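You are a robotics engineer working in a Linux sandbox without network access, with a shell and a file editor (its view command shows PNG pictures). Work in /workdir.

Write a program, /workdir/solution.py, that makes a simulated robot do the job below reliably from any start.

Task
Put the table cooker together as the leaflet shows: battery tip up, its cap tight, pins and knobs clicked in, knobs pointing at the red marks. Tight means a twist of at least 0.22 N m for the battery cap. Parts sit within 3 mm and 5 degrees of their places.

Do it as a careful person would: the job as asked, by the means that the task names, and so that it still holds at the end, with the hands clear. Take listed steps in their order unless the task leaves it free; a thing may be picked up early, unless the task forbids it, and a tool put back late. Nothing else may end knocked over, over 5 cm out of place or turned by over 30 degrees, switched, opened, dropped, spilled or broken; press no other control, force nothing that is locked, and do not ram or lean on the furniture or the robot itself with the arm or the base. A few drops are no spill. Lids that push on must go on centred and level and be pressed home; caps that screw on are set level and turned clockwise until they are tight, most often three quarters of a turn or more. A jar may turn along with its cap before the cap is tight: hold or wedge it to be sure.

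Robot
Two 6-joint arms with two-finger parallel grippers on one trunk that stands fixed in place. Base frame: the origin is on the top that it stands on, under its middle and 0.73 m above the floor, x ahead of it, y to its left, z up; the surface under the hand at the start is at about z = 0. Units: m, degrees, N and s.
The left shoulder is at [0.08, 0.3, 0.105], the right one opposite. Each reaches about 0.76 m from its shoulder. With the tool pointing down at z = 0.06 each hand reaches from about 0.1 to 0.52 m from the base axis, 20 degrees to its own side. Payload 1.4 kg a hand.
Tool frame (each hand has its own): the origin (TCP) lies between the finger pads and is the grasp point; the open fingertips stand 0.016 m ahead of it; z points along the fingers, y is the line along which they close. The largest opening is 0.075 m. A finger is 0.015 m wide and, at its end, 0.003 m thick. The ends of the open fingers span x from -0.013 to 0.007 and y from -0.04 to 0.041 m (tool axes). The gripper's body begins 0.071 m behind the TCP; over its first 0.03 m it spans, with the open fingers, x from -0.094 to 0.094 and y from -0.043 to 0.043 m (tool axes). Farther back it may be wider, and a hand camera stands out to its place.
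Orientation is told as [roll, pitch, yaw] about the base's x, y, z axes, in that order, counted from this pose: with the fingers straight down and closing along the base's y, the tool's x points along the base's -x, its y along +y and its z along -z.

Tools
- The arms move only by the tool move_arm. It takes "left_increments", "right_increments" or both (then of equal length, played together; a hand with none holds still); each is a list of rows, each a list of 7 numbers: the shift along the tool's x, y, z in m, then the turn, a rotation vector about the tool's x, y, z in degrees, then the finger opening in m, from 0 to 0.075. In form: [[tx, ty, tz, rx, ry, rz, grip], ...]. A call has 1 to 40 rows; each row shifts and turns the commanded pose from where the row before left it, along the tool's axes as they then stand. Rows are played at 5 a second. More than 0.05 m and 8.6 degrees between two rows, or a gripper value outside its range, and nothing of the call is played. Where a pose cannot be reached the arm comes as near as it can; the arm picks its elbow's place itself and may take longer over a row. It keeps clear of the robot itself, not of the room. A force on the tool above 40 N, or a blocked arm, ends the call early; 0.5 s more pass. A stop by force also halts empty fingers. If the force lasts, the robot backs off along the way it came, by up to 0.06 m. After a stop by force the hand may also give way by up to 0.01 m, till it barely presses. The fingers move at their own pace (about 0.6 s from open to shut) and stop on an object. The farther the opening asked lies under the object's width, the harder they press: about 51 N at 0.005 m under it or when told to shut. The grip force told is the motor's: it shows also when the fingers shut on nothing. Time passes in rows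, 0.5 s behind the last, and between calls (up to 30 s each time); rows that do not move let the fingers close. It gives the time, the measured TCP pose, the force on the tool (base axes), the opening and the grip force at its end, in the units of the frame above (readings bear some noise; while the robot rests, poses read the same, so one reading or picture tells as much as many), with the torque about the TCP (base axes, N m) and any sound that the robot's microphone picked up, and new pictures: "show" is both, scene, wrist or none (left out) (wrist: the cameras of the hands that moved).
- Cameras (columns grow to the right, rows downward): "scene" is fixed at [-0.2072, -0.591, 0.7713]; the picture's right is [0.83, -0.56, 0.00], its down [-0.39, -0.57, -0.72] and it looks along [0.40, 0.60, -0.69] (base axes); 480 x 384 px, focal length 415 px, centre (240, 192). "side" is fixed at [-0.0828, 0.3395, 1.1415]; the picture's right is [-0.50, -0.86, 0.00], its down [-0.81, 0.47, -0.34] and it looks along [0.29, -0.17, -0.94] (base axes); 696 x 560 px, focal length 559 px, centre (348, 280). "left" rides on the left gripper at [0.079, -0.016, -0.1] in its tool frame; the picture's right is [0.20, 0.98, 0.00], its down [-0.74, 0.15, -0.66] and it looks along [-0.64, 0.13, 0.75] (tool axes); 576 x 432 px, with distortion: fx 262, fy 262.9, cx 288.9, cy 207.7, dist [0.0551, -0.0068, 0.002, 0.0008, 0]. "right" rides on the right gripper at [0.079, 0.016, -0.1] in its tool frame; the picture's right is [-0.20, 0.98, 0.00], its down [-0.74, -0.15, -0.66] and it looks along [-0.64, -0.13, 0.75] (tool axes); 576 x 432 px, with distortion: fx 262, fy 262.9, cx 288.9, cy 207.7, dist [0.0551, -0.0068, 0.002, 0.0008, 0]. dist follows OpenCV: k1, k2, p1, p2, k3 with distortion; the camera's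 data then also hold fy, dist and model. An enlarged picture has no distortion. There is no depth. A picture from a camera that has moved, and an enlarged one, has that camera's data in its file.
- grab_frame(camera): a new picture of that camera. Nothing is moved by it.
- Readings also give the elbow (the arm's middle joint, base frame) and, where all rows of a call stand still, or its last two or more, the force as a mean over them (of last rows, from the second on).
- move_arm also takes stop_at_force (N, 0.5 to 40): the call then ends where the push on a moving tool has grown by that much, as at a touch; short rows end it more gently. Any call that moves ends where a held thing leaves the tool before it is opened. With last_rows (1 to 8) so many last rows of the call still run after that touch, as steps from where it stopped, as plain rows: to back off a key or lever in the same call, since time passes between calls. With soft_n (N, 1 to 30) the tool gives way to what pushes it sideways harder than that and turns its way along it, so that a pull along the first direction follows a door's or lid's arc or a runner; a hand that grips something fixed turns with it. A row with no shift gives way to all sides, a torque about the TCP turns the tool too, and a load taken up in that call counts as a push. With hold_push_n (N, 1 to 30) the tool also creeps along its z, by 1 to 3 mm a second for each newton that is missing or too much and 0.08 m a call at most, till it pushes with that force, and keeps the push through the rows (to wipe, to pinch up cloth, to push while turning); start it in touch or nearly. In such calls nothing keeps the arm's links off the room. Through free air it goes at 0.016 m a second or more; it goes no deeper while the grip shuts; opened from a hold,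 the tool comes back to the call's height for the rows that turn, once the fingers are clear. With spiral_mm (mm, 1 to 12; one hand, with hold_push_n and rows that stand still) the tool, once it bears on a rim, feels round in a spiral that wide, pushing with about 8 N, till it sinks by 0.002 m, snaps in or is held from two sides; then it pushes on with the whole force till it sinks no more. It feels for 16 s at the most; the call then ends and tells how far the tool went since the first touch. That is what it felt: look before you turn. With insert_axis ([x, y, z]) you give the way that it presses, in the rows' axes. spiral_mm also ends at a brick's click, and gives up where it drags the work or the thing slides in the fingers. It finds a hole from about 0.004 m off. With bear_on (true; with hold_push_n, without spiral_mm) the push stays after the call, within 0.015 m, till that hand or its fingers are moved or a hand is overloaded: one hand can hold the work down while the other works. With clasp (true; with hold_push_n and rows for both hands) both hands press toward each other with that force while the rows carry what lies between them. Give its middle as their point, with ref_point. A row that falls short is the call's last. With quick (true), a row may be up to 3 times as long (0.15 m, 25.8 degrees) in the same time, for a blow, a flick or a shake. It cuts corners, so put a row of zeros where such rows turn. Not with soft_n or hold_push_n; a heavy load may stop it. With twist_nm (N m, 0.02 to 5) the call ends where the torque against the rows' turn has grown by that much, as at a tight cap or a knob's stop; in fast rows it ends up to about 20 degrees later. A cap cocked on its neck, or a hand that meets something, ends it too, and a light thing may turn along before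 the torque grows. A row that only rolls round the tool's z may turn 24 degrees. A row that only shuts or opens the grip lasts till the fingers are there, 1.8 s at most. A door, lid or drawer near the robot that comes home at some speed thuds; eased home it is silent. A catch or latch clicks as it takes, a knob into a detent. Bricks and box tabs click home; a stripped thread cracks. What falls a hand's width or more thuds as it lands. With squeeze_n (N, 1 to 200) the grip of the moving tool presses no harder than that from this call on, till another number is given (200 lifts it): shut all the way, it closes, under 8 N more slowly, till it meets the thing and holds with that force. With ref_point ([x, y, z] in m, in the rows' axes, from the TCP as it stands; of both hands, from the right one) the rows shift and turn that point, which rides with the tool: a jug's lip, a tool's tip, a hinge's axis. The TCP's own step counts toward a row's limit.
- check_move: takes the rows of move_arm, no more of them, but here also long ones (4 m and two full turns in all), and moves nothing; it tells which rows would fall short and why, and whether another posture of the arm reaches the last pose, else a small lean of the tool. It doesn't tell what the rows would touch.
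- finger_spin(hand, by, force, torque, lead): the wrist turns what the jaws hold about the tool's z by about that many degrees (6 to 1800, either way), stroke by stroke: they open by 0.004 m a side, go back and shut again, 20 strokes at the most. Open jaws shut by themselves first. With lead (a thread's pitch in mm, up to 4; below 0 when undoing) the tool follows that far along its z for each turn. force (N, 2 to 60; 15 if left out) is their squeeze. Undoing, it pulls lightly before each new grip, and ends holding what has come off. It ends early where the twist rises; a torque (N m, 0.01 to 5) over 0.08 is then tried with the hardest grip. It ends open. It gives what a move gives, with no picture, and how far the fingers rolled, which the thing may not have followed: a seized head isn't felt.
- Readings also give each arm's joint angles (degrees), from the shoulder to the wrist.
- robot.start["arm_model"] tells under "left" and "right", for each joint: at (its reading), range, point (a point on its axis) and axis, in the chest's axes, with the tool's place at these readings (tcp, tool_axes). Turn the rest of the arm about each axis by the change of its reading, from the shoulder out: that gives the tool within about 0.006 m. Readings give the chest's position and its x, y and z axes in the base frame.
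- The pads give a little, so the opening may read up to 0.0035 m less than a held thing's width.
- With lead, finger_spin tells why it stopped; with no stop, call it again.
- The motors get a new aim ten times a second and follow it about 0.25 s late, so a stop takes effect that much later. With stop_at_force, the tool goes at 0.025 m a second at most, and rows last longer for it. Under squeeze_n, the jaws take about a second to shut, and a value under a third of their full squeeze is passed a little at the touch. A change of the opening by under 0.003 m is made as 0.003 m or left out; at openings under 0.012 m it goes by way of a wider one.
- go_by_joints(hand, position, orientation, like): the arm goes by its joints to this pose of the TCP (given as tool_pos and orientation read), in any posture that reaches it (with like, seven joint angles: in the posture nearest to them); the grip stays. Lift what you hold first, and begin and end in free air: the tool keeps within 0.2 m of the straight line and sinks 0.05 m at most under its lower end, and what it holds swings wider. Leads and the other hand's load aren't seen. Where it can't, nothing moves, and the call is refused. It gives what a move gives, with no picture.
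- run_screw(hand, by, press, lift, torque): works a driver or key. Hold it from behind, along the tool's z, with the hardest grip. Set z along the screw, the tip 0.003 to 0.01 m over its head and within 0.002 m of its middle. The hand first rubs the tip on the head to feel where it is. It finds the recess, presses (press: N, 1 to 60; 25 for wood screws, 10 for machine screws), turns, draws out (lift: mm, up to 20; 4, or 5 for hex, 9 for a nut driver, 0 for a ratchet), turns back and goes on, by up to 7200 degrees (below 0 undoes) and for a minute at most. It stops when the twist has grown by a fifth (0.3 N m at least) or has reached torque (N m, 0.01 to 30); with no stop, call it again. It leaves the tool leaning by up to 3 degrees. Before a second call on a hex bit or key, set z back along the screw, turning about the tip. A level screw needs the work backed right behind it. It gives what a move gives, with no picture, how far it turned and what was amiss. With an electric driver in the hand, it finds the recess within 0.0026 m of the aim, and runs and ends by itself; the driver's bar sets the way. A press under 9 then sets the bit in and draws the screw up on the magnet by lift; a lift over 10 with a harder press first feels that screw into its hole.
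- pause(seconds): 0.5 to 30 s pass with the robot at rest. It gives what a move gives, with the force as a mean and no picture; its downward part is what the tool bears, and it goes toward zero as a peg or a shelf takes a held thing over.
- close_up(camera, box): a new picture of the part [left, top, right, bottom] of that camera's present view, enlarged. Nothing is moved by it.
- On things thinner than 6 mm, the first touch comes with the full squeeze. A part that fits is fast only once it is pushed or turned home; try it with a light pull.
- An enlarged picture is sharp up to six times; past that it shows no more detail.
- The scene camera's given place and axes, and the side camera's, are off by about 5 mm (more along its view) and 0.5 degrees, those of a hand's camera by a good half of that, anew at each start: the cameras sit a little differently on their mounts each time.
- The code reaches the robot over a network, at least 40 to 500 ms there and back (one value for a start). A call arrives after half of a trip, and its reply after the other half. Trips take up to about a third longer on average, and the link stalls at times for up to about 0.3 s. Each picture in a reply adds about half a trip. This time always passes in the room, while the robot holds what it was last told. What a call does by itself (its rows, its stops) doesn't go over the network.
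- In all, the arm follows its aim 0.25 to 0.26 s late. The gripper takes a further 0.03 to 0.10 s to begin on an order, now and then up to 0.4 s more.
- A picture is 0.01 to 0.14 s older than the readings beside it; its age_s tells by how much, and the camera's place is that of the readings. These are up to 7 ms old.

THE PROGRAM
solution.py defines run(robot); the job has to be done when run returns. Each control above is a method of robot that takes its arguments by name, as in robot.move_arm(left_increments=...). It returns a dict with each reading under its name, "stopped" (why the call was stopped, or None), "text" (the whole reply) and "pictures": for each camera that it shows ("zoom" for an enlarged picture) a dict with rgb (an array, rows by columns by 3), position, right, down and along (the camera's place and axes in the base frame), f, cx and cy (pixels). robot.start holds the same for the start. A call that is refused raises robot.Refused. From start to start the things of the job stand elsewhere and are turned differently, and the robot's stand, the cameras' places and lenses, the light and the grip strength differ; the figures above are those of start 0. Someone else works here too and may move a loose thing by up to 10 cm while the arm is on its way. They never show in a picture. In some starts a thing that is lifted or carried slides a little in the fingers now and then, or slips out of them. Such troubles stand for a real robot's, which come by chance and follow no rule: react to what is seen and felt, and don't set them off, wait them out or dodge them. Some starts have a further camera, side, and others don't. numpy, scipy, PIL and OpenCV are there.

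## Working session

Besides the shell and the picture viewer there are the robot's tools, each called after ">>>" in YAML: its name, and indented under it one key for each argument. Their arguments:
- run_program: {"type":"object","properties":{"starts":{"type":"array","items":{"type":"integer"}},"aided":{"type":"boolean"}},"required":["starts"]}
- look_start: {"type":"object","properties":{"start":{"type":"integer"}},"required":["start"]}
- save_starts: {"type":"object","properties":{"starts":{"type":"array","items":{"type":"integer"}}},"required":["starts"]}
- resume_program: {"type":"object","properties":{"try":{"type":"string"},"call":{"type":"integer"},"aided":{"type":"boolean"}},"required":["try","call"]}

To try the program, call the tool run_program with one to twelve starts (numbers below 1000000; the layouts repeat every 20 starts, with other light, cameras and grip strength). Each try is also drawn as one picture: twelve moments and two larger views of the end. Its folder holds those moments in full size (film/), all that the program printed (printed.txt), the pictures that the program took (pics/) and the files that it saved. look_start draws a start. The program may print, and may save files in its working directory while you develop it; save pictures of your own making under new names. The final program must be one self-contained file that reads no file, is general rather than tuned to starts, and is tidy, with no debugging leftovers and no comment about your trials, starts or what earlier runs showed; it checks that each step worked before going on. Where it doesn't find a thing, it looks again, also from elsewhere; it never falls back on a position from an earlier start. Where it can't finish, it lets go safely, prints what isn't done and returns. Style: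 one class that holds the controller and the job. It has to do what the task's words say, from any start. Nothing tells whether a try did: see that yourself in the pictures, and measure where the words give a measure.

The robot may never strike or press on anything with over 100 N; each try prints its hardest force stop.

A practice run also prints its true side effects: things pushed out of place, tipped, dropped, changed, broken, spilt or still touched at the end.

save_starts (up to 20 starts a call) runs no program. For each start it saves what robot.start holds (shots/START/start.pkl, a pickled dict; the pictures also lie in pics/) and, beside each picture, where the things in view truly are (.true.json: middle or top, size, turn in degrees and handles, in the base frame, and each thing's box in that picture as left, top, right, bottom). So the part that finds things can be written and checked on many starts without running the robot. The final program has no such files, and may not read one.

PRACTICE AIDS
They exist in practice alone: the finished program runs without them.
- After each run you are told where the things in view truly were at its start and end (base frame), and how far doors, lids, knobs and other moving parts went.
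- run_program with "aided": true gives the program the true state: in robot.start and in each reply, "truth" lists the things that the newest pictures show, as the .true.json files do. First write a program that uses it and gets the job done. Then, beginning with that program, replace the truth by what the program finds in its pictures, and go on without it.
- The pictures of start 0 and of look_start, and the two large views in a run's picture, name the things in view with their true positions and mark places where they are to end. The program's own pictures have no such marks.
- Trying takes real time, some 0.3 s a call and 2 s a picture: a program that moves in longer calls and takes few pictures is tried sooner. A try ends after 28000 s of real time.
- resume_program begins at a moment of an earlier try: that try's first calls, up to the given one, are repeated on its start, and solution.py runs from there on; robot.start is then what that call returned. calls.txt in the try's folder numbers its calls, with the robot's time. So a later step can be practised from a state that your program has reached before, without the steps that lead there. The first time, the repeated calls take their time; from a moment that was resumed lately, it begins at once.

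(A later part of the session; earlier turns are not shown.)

```bash
cd /workdir; cat runs/024*start139/log.txt | head -30; cat dev/src/7_survey.py; ls runs/024*start139/ runs/024*start139/pics runs/024*start139/ov
```

```text
   4 Traceback (most recent call last):
  File "/workdir/dev/dev_run.py", line 80, in run
    if not cfg.get('from'): j.prepare();j.survey();j.checkpoint('survey')
                            ~~~~~~~~~^^
  File "/workdir/dev/job.py", line 1593, in prepare
    self.calibrate(arm)
    ~~~~~~~~~~~~~~^^^^^
  File "/workdir/dev/job.py", line 1494, in calibrate
    visited.append(q[np.argmax(np.minimum(novelty, 1.6) * np.minimum(shown, .85) ** 2)])
                     ~~~~~~~~~^^^^^^^^^^^^^^^^^^^^^^^^^^^^^^^^^^^^^^^^^^^^^^^^^^^^^^^^
    return _wrapfunc(a, 'argmax', axis=axis, out=out, **kwds)
    return bound(*args, **kwds)
ValueError: attempt to get argmax of an empty sequence

    # ------------------------------------------------------------ viewpoints

    def viewpoints(self, arm, targets, near, far, steep=40, count=60):
        """Free postures from which the camera sees one of the targets clear of the hand."""
        uniform, tries = self.random.uniform, 6000
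        target = targets[self.random.integers(len(targets), size=tries)]
        rise = np.arcsin(uniform(np.sin(steep * DEG), 1, tries))
        eye = (pose(p=target) @ turn(2, uniform(-np.pi, np.pi, tries)) @ turn(1, np.pi / 2 + rise)
               @ shift(z=-uniform(near, far, tries)) @ turn(2, uniform(-np.pi, np.pi, tries))
               @ turn(0, uniform(-24, -8, tries) * DEG) @ turn(1, uniform(-15, 15, tries) * DEG))
        q, room = self.postures(arm, eye @ inv(arm.mount))
        good = np.flatnonzero(room > 4 * DEG)[:3 * count]
        if len(good):
            gap, height = self.clearance(arm, q[good], arm.grip, self.load(arm))
            good = good[(gap > .02) & (height > self.headroom)][:count]
        return q[good], eye[good]

    def visit(self, arm, q):
        """Go to a viewpoint; tells whether the arm got there."""
        with suppress(RuntimeError):
            return self.travel(arm, q, 5)
        return False

    def look_at(self, points, skip=()):
        """Bring a camera to a new place from where it shows many of some points at a slant; gives its arm, or None."""
        middle, radius, points = points.mean(0), np.ptp(points[:, 0]) / 2, points[::len(points) // 40 + 1]
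        for arm in sorted(self.arms, key=self.parked):
            q, eyes = self.viewpoints(arm, middle[None], .15 + radius, .25 + radius, 38, 40)
            steepness = (eyes[:, 2, 3] - middle[2]) / norm(eyes[:, :3, 3] - middle, axis=1)
            shown = np.array([self.visible(arm, posture, points, skip).mean() for posture in q])
            costs = abs(norm((q - self.joints(arm)) * JOINT_WEIGHT, axis=1) - .8) + 3 * steepness - 5 * shown
            for k in np.argsort(costs)[:5]:
                if shown[k] > .15 and self.visit(arm, q[k]):
                    return arm
        return None

    def visible(self, arm, q, points, skip=(), screened=True):
        """Which points the hand's camera shows in a posture."""
        tool = forward(arm.root, q)
        eye = tool @ arm.mount
        shown = inside(arm.lens, project(arm.lens, apply(inv(eye), points)), 4)
        scenery = [(SHAPES[thing.kind], thing.T) for thing in self.things(skip)]
        scenery += [(finger_shapes(arm.grip) + [PALM], tool), (BASE_PLATES, np.eye(4))]
        if screened:
            scenery.append((self.room.screens, self.room.T @ shift(y=.008)))
        shown[shown] = in_sight(scenery, points[shown], eye[:3, 3])
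        balls = np.vstack([self.robot_balls(arm), self.arm_balls(arm, q)[:-len(LINK_BALLS[-1])]])
        shown[shown] = clear_of_balls(balls, points[shown], eye[:3, 3])
        return shown

    # ------------------------------------------------------------ calibration

    def find_large(self, view, solids, slack):
        """Search a whole picture for the cooker or the rack; slack is the camera's doubt in degrees."""
        best = Record(score=0)
        for T in spot_large(view, solids):
            doubt = spread(8, (slack, slack, 5)) + spread(2, slack, inv(T) @ view.T)
            found = fit(view, solids, T, T, doubt, widths=(7, 5, 3, 2, 1.2), spacing=4)
            found.score *= np.sqrt(likeness(view, solids, found.T))
            best = max(best, found, key=lambda f: f.score)
        return best

    def glimpse_cooker(self):
        """A first idea of the cooker's place, from the fixed cameras."""
        found = []
        for camera in ('scene', 'side'):
            if camera in self.robot.start['pictures']:
                picture = self.call('grab_frame', camera=camera)['pictures'][camera]
                view = make_view(picture, told_pose(picture))
                view.wood = wood_shade([view])
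                found.append(self.find_large(view, SHAPES['cooker'], .6))
        best = max(found, key=lambda f: f.score)
        self.cooker.T = upright(best.T) if best.score > .3 else None

    def calibrate(self, arm):
        """Look at the cooker and the fingers from varied postures, to learn the arm's true geometry."""
        solids, visited = SHAPES['cooker'], [self.joints(arm)]
        marks = grid((-.08, .09), (-.16, .08), .04, TOP * MM + MM).reshape(-1, 3)
        for _ in range(14):
            if len(arm.cooker_sights) == 6:
                return
            known = self.cooker.T is not None
            targets = apply(self.cooker.T, marks) if known else grid((.2, .5), (0, .4), .05).reshape(-1, 3)
            q, _ = self.viewpoints(arm, targets[[len(targets) // 2]], .2, .3 if arm is self.left else .5, 35)
            novelty = norm(q[:, None] - visited, axis=2).min(1)
            shown = np.array([self.visible(arm, p, targets).mean() for p in q])
            visited.append(q[np.argmax(np.minimum(novelty, 1.6) * np.minimum(shown, .85) ** 2)])
            if not self.visit(arm, visited[-1]):
                continue
            wide = self.wide_view(arm)
            self.sight_fingers(arm, wide)
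            found = self.sight_cooker(arm, wide)
            if found:
                arm.cooker_sights.append((wide.reading, inv(wide.T) @ found.T, found.doubt))
                self.solve_calibration(found.T)
        if len(arm.cooker_sights) < 4:
            raise RuntimeError(f'the {arm.side} camera cannot make out the cooker')

    def wide_view(self, arm):
        """A whole view; until the survey ends it is kept, and tells how the camera shows the table."""
        view = self.picture(arm)
        if self.clutter is None:
            for earlier in self.wide_views:
                earlier.blurred.clear()
            self.wide_views.append(view)
            arm.wood = view.wood = wood_shade([v for v in self.wide_views if v.arm is arm][:6])
        return view

    def sight_fingers(self, arm, view):
        """Measure where the camera sits on the hand from the outline of the open fingers."""
        solids, T = finger_shapes(OPEN), self.tool(arm)
        for _, start in slide(view, solids, T, 12, cell=2):
            found = fit(view, solids, start, T, spread(3, .3, arm.mount), widths=(4, 3, 2, 1.5, 1, 1), spacing=4)
            if found.score > .65:
                arm.finger_sights.append((inv(view.T) @ found.T, found.doubt))

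    def sight_cooker(self, arm, view):
        """The cooker's pose as a camera that is not yet calibrated sees it."""
        solids, hand = SHAPES['cooker'], self.scenery(arm)[-1:]
        best = Record(score=0)
        if self.cooker.T is not None:
            doubt = spread(10, 2) + spread(5, 4, inv(self.cooker.T) @ view.T)
            for _, T in slide(view, solids, self.cooker.T, 42, hand, count=2):
                found = fit(view, solids, T, self.cooker.T, doubt, hand, (10, 7, 5, 3, 2, 1.2), 4)
                best = max(best, found, key=lambda f: f.score)
        if best.score < .6:
            best = self.find_large(view, solids, 3)
            if best.score < .3:
                return None
        close = self.picture(arm, corners(solids, best.T))
        found = fit(close, solids, best.T, best.T, spread(10, 3), hand, (4, 3, 2, 1.3, 1, 1))
        found.T = view.T @ inv(close.T) @ found.T
        view.reading = close.reading
        return found if found.score > .55 else None

    def solve_calibration(self, seen):
        """Fit the joints' zeros, the mounts of cameras and arms and the cooker's place to all sights so far."""
        guess = upright(seen)
        per_arm = np.repeat([.6 * DEG, 2.3 * DEG, 3 * MM, .3 * DEG, 2.5 * MM, .6 * DEG], [3, 3, 3, 3, 3, 2])
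        scale = np.r_[.1, .1, .2, per_arm, per_arm]

        def geometry(arm, zero, mount, home_error, lean):
            # The readings are nearly right about where the hand stands in its home posture.
            root = nudge(arm.told_root, np.r_[0, 0, 0, lean, 0])
            drift = (forward(root, arm.home + zero) - forward(arm.told_root, arm.home))[:3, 3]
            return zero, nudge(arm.told_mount, mount), pose(p=home_error - drift) @ root

        def unpack(x):
            x = x * scale
            return guess @ shift(*x[:2]) @ turn(2, x[2]), [
                geometry(arm, *np.split(own, [6, 12, 15])) for arm, own in zip(self.arms, x[3:].reshape(2, -1))]

        def stacked(sights, slack):
            *values, T, doubt = map(np.array, zip(*sights))
            doubt = doubt + [spread(*slack, inv(U)) for U in T]
            return *values, T, inv(np.linalg.cholesky(doubt))

        cooker_sights = [a.cooker_sights and stacked(a.cooker_sights, (.5, .15)) for a in self.arms]
        finger_sights = [a.finger_sights and stacked(a.finger_sights, (.1, .02)) for a in self.arms]

        def misfit(x):
            cooker, arms = unpack(x)
            residuals = [x]
            for arm, (zero, mount, root), of_cooker, of_fingers in zip(self.arms, arms, cooker_sights, finger_sights):
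                if of_cooker:
                    readings, T, whiten = of_cooker
                    error = offset(T, inv(forward(root, readings + zero) @ mount) @ cooker)
                    residuals.append((whiten @ error[..., None]).ravel())
                if of_fingers:
                    T, whiten = of_fingers
                    residuals.append((whiten @ offset(T, inv(mount))[..., None]).ravel())
            return np.concatenate(residuals)

        solution = least_squares(misfit, 0 * scale, loss='soft_l1', f_scale=2)
        self.cooker.T, arms = unpack(solution.x)
        for arm, geometry in zip(self.arms, arms):
            arm.zero, arm.mount, arm.root = geometry
        return solution.fun[len(scale):]

    def prepare(self):
        """Draw both hands in and up, then calibrate both arms."""
        for arm in self.arms:
            self.move(arm, self.paced(arm, [np.r_[arm.reading[0], PARK[1:]], arm.park]))
        self.glimpse_cooker()
        for arm in self.arms:
            self.calibrate(arm)

runs/024_start139/:
calls.txt
film
film.png
log.txt
ov
pics
printed.txt
solution.py

runs/024_start139/ov:

runs/024_start139/pics:
000_left.json
000_left.png
000_right.json
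000_right.png
000_scene.json
000_scene.png
000_side.json
000_side.png
004_scene.json
004_scene.png
005_side.json
005_side.png
```

```bash
cd /workdir/dev; for s in 129 137; do echo "== $s"; python lg.py "024*start$s"; done
```

```text
== 129
71 > search arr(200, 304) list19 36  | 152 *drip pan right F c0.7 t27 | 163 *held F c0.4 [306.3 176.8 56.0 yaw 138.7 tilt 0.0] | 187 ok | 187 *copper pin left f c4.9 t-100 | 194 *hemmed 1 False | 197 ! approach: ('the fingers do not get round the copper pin') | 199 *copper pin left f c9.1 t-100 | 226 *copper pin left F c3.9 t-45 | 262 {'snap'} | 268 ok | 268 *white pin right F c5.4 t-45 | 275 *hemmed 1 False | 419 STOPPED stopped in row 6 (right hand): the arm was blocked (hand on something outside) | 435 STOPPED stopped in row 6 (right hand): the arm was blocked (hand on something outside) | 435 EXTRA {'right OOR': "row 5 (row 5: the arm would meet the robot's body; short by 0.005 m and 1.0 degrees)"} | 456 STOPPED stopped in row 5 (right hand): the arm was blocked (hand on something outside) | 458 ! insert: ('the white pin does not go in') | 460 *held f c2.4 [323.0 -102.9 5.5 yaw 16.6 tilt 90.0] | 463 ! put: ('the white pin has caught on something') | 465 *held f c2.4 [508.7 -244.9 5.5 yaw -3.4 tilt 90.0] | 469 ! put: ('the white pin is not in the hand as it should be') | 471 *held f c2.4 [528.7 -244.9 5.5 yaw -3.4 tilt 90.0] | 475 ! put: ('the white pin is not in the hand as it should be') | 477 *held f c2.4 [528.7 -244.9 5.5 yaw -3.4 tilt 90.0] | 481 ! put: ('the white pin is not in the hand as it should be') | 483 *held f c2.4 [456.4 -166.0 5.5 yaw -83.4 tilt 90.0] | 486 ! put: ('the white pin has caught on something') | 488 *held f c2.4 [148.7 35.1 5.5 yaw -3.4 tilt 90.0] | 492 ! put: ('the white pin is not in the hand as it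 should be') | 494 *held f c2.4 [191.3 -84.9 5.5 yaw 56.6 tilt 90.0] | 498 ! put: ('the white pin is not in the hand as it should be') | 500 *held f c2.4 [493.3 -251.2 5.5 yaw -103.4 tilt 90.0] | 504 ! put: ('the white pin is not in the hand as it should be') | 506 *held f c2.4 [237.0 -122.9 5.5 yaw 36.6 tilt 90.0] | 510 ! put: ('the white pin is not in the hand as it should be') | 512 *held f c2.4 [508.7 -244.9 5.5 yaw -3.4 tilt 90.0] | 516 ! put: ('the white pin is not in the hand as it should be') | 518 *held f c2.4 [296.4 -246.0 5.5 yaw -83.4 tilt 90.0] | 521 ! put: ('the white pin has caught on something') | 523 *held f c2.4 [357.4 -140.0 5.5 yaw -63.4 tilt 90.0] | 526 ! put: ('the white pin has caught on something') | 528 *held f c2.4 [337.4 -220.0 5.5 yaw -63.4 tilt 90.0] | 531 ! put: ('the white pin has caught on something') | 533 *held f c2.4 [488.7 -24.9 5.5 yaw -3.4 tilt 90.0] | 537 ! put: ('the white pin is not in the hand as it should be') | 539 *held f c2.4 [528.7 -244.9 5.5 yaw -3.4 tilt 90.0] | 543 ! put: ('the white pin is not in the hand as it should be') | 545 *held f c2.4 [397.0 -102.9 5.5 yaw 36.6 tilt 90.0] | 548 ! put: ('the white pin has caught on something') | 550 *held f c2.4 [548.7 -244.9 5.5 yaw -3.4 tilt 90.0] | 554 ! put: ('the white pin is not in the hand as it should be') | 556 *held f c2.4 [237.0 -122.9 5.5 yaw 36.6 tilt 90.0] | 559 ! put: ('the white pin has caught on something') | 561 *held f c2.4 [356.4 -154.0 5.5 yaw -43.4 tilt 90.0] | 564 ! put: ('the white pin has caught on something') | 566 *held f c2.4 [296.4 -146.0 5.5 yaw -83.4 tilt 90.0] | 569 ! put: ('the white pin has caught on something') | 571 *held f c2.4 [173.3 -8.8 5.5 yaw -23.4 tilt 90.0] | 575 ! put: ('the white pin is not in the hand as it should be') | 577 *held f c2.4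 [356.4 -106.0 5.5 yaw -83.4 tilt 90.0] | 580 ! put: ('the white pin has caught on something') | 582 *held f c2.4 [508.7 -224.9 5.5 yaw -3.4 tilt 90.0] | 586 ! put: ('the white pin is not in the hand as it should be') | 588 *held f c2.4 [177.0 -62.9 5.5 yaw 36.6 tilt 90.0] | 592 ! put: ('the white pin is not in the hand as it should be') | 594 *held f c2.4 [293.3 -151.2 5.5 yaw -103.4 tilt 90.0] | 597 ! put: ('the white pin has caught on something') | 599 *held f c2.4 [283.0 -62.9 5.5 yaw 16.6 tilt 90.0] | 603 ! put: ('there is no place to put the white pin down') | 613 ! fit_part: ('the white pin could not be fitted: there is no place to put the white pin down') | 615 ! recover: ('there is no place to put the white pin down') | 677 ! fit_part: ('the burner head could not be fitted: there is no place to put the white pin down') | 679 ! recover: ('there is no place to put the white pin down') | 729 ! fit_part: ('the flame ring could not be fitted: there is no place to put the white pin down') | 730 ! recover: ('there is no place to put the white pin down') | 761 ! fit_part: ('the crown could not be fitted: there is no place to put the white pin down') | 762 ! recover: ('there is no place to put the white pin down') | 793 ! fit_part: ('the ring cover could not be fitted: there is no place to put the white pin down') | 794 ! recover: ('there is no place to put the white pin down') | 822 ! recover: Quit('real time limit') | 
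== 137
70 > search arr(200, 304) list19 36  | 270 *drip pan left F c1.1 t27 | 284 *held F c0.3 [285.8 359.6 56.0 yaw 77.3 tilt 0.0] | 307 ok | 307 *copper pin left F c5.0 t-45 | 401 ! insert: ('the copper pin does not go in') | 403 *held f c2.2 [347.6 225.2 61.5 yaw -16.1 tilt 90.0] | 415 *copper pin left F c5.2 t-40 | 448 {'snap'} | 454 ok | 454 *white pin left f c2.4 t100 | 479 *white pin left F c4.5 t-35 | 531 {'snap'} | 537 ok | 537 > search_round burner head [0.29 0.36 0. ]  | 541 > search_round burner head [0.29 0.36 0. ]  | 545 > search arr(200, 304) (burner head) 2  | 550 > search arr(200, 304) (burner head[115.3 416.3 0.0 yaw -0.0 tilt 0.0]) 4  | 550 > search arr(200, 304) (burner head[115.3 416.3 0.0 yaw -0.0 tilt 0.0]) 8  | 550 > search arr(200, 304) (burner head[115.3 416.3 0.0 yaw -0.0 tilt 0.0]) 25  | 550 *burner head left F c6.2 t-30 | 556 EXTRA {'left OOR': "row 2 (row 2: the arm would meet the robot's body; short by 0.006 m and 2.0 degrees)"} | 556 STOPPED refused go_by_joints was refused: it found no way there; nothing moved | 557 EXTRA {'left OOR': "row 2 (row 2: the arm would meet the robot's body; short by 0.007 m and 3.0 degrees)"} | 559 EXTRA {'left OOR': "row 1 (row 1: the arm would meet the robot's body; short by 0.01 m and 4.0 degrees)"} | 560 ! approach: ('the left arm was held up: out of reach') | 562 EXTRA {'left OOR': "row 1 (row 1: the arm would meet the robot's body; short by 0.005 m and 3.0 degrees)"} | 563 *burner head left F c7.9 t-30 | 565 ! approach: ('the left arm cannot get to the burner head') | 567 EXTRA {'left OOR': "row 1 (row 1: the arm would meet the robot's body; short by 0.004 m and 3.0 degrees)"} | 568 *burner head left F c9.9 t-30 | 574 EXTRA {'left OOR': "row 2 (row 2: the arm would meet the robot's body; short by 0.003 m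 and 2.0 degrees)"} | 574 STOPPED refused go_by_joints was refused: it found no way there; nothing moved | 574 ! approach: ('the left arm was held up: out of reach') | 575 EXTRA {'left OOR': "row 2 (row 2: the arm would meet the robot's body; short by 0.004 m and 2.0 degrees)"} | 575 STOPPED refused go_by_joints was refused: it found no way there; nothing moved | 576 EXTRA {'left OOR': "row 1 (row 1: the arm would meet the robot's body; short by 0.005 m and 4.0 degrees)"} | 576 STOPPED refused go_by_joints was refused: it found no way there; nothing moved | 576 *burner head left F c13.7 t-30 | 576 STOPPED refused go_by_joints was refused: it found no way there; nothing moved | 577 ! approach: ('the left arm cannot get to the burner head') | 578 EXTRA {'left OOR': "row 2 (row 2: the arm would meet the robot's body; short by 0.004 m and 2.0 degrees)"} | 578 STOPPED refused go_by_joints was refused: it found no way there; nothing moved | 579 EXTRA {'left OOR': "row 1 (row 1: the arm would meet the robot's body; short by 0.006 m and 4.0 degrees)"} | 579 STOPPED refused go_by_joints was refused: it found no way there; nothing moved | 579 *burner head 0.0025 left F c10.8 t-20 | 579 STOPPED refused go_by_joints was refused: it found no way there; nothing moved | 583 ! approach: ('the left arm cannot get to the burner head') | 584 EXTRA {'left OOR': "row 2 (row 2: the arm would meet the robot's body; short by 0.003 m and 2.0 degrees)"} | 584 STOPPED refused go_by_joints was refused: it found no way there; nothing moved | 585 EXTRA {'left OOR': "row 1 (row 1: the arm would meet the robot's body; short by 0.005 m and 4.0 degrees)"} | 585 STOPPED refused go_by_joints was refused: it found no way there; nothing moved | 585 *burner head 0.0025 left F c14.1 t-38 | 585 STOPPED refused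 go_by_joints was refused: it found no way there; nothing moved | 589 ! approach: ('the left arm cannot get to the burner head') | 590 EXTRA {'left OOR': "row 2 (row 2: the arm would meet the robot's body; short by 0.004 m and 2.0 degrees)"} | 590 STOPPED refused go_by_joints was refused: it found no way there; nothing moved | 591 EXTRA {'left OOR': "row 1 (row 1: the arm would meet the robot's body; short by 0.006 m and 4.0 degrees)"} | 591 STOPPED refused go_by_joints was refused: it found no way there; nothing moved | 591 *burner head 0.0025 left F c16.9 t-20 | 591 STOPPED refused go_by_joints was refused: it found no way there; nothing moved | 595 ! approach: ('the left arm cannot get to the burner head') | 596 EXTRA {'left OOR': "row 2 (row 2: the arm would meet the robot's body; short by 0.004 m and 2.0 degrees)"} | 596 STOPPED refused go_by_joints was refused: it found no way there; nothing moved | 597 EXTRA {'left OOR': "row 1 (row 1: the arm would meet the robot's body; short by 0.005 m and 4.0 degrees)"} | 597 STOPPED refused go_by_joints was refused: it found no way there; nothing moved | 597 *burner head 0.0025 left F c20.3 t-38 | 597 STOPPED refused go_by_joints was refused: it found no way there; nothing moved | 601 ! approach: ('the left arm cannot get to the burner head') | 602 EXTRA {'left OOR': "row 2 (row 2: the arm would meet the robot's body; short by 0.004 m and 2.0 degrees)"} | 604 EXTRA {'left OOR': "row 1 (row 1: the arm would meet the robot's body; short by 0.006 m and 4.0 degrees)"} | 605 *burner head 0.0025 left f c19.5 t-44 | 607 ! approach: ('the left arm cannot get to the burner head') | 608 EXTRA {'left OOR': "row 2 (row 2: the arm would meet the robot's body; short by 0.004 m and 2.0 degrees)"} | 610 EXTRA {'left OOR': "row 1 (row 1: the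 arm would meet the robot's body; short by 0.005 m and 4.0 degrees)"} | 611 *burner head 0.0025 left F c23.1 t-20 | 616 ! approach: ('the left arm cannot get to the burner head') | 617 EXTRA {'left OOR': "row 2 (row 2: the arm would meet the robot's body; short by 0.004 m and 2.0 degrees)"} | 619 EXTRA {'left OOR': "row 1 (row 1: the arm would meet the robot's body; short by 0.006 m and 4.0 degrees)"} | 620 *burner head 0.0025 left F c26.6 t-38 | 625 ! approach: ('the left arm cannot get to the burner head') | 626 EXTRA {'left OOR': "row 2 (row 2: the arm would meet the robot's body; short by 0.004 m and 2.0 degrees)"} | 628 EXTRA {'left OOR': "row 1 (row 1: the arm would meet the robot's body; short by 0.006 m and 4.0 degrees)"} | 629 *burner head 0.0025 left F c29.3 t-20 | 634 ! approach: ('the left arm cannot get to the burner head') | 635 EXTRA {'left OOR': "row 2 (row 2: the arm would meet the robot's body; short by 0.004 m and 2.0 degrees)"} | 637 EXTRA {'left OOR': "row 1 (row 1: the arm would meet the robot's body; short by 0.006 m and 4.0 degrees)"} | 638 *burner head 0.0025 left F c32.8 t-38 | 643 ! approach: ('the left arm cannot get to the burner head') | 644 EXTRA {'left OOR': "row 2 (row 2: the arm would meet the robot's body; short by 0.003 m and 2.0 degrees)"} | 646 EXTRA {'left OOR': "row 1 (row 1: the arm would meet the robot's body; short by 0.006 m and 4.0 degrees)"} | 647 *burner head 0.0025 left F c35.4 t-20 | 652 ! approach: ('the left arm cannot get to the burner head') | 653 EXTRA {'left OOR': "row 2 (row 2: the arm would meet the robot's body; short by 0.004 m and 2.0 degrees)"} | 655 EXTRA {'left OOR': "row 1 (row 1: the arm would meet the robot's body; short by 0.005 m and 4.0 degrees)"} | 656 *burner head 0.0025 left F c38.9 t-38 | 661 ! approach: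 ('the left arm cannot get to the burner head') | 662 EXTRA {'left OOR': "row 2 (row 2: the arm would meet the robot's body; short by 0.003 m and 2.0 degrees)"} | 664 EXTRA {'left OOR': "row 1 (row 1: the arm would meet the robot's body; short by 0.006 m and 4.0 degrees)"} | 665 *burner head 0.0025 left F c41.6 t-20 | 670 ! approach: ('the left arm cannot get to the burner head') | 671 EXTRA {'left OOR': "row 2 (row 2: the arm would meet the robot's body; short by 0.004 m and 2.0 degrees)"} | 673 EXTRA {'left OOR': "row 1 (row 1: the arm would meet the robot's body; short by 0.006 m and 4.0 degrees)"} | 674 ! fit_part: ('the burner head could not be fitted: the left arm cannot get to the burner head') | 674 *flame ring left F c1.4 t-10 | 737 ! insert: ('the flame ring does not go in') | 739 *held f c0.1 [160.0 500.0 0.0 yaw 140.0 tilt 0.0] | 753 *flame ring left F c0.3 t0 | 810 ! insert: ('the flame ring does not go in') | 812 *held f c0.0 [260.0 40.0 0.0 yaw 0.0 tilt 0.0] | 824 *flame ring left F c0.3 t0 | 882 ! insert: ('the flame ring does not go in') | 884 *held f c0.0 [200.0 80.0 0.0 yaw -160.0 tilt 0.0] | 897 *flame ring left F c1.9 t10 | 960 ! insert: ('the flame ring does not go in') | 962 *held f c0.1 [320.0 80.0 0.0 yaw 0.0 tilt 0.0] | 974 *flame ring left F c2.5 t10 | 1032 ! insert: ('the flame ring does not go in') | 1034 *held f c0.1 [200.0 0.0 0.0 yaw 0.0 tilt 0.0] | 1046 *flame ring left F c2.6 t20 | 1108 ! insert: ('the flame ring does not go in') | 1110 *held f c0.4 [280.0 640.0 0.0 yaw 60.0 tilt 0.0] | 1122 *flame ring left F c4.2 t20 | 1181 ! insert: ('the flame ring does not go in') | 1183 *held f c0.4 [220.0 640.0 0.0 yaw 100.0 tilt 0.0] | 1195 *flame ring left F c3.8 t-20 | 1254 ! insert: ('the flame ring does not go in') | 1256 *held f c0.3 [120.0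 60.0 0.0 yaw 0.0 tilt 0.0] | 1267 *flame ring left F c4.3 t-30 | 1322 ! insert: ('the flame ring does not go in') | 1324 *held f c0.8 [120.0 620.0 0.0 yaw 180.0 tilt 0.0] | 1337 *flame ring left F c5.7 t10 | 1394 ! insert: ('the flame ring does not go in') | 1396 *held f c0.1 [280.0 0.0 0.0 yaw 0.0 tilt 0.0] | 1407 *flame ring left F c6.2 t0 | 1412 *hemmed 1 False | 1465 ! insert: ('the flame ring does not go in') | 1467 *held f c0.0 [100.0 640.0 0.0 yaw -20.0 tilt 0.0] | 1479 *flame ring left F c6.8 t20 | 1538 ! insert: ('the flame ring does not go in') | 1540 *held f c1.0 [80.0 660.0 0.0 yaw 80.0 tilt 0.0] | 1552 *flame ring left F c7.1 t-30 | 1568 ! sight_seat: Quit('real time limit') | 
```

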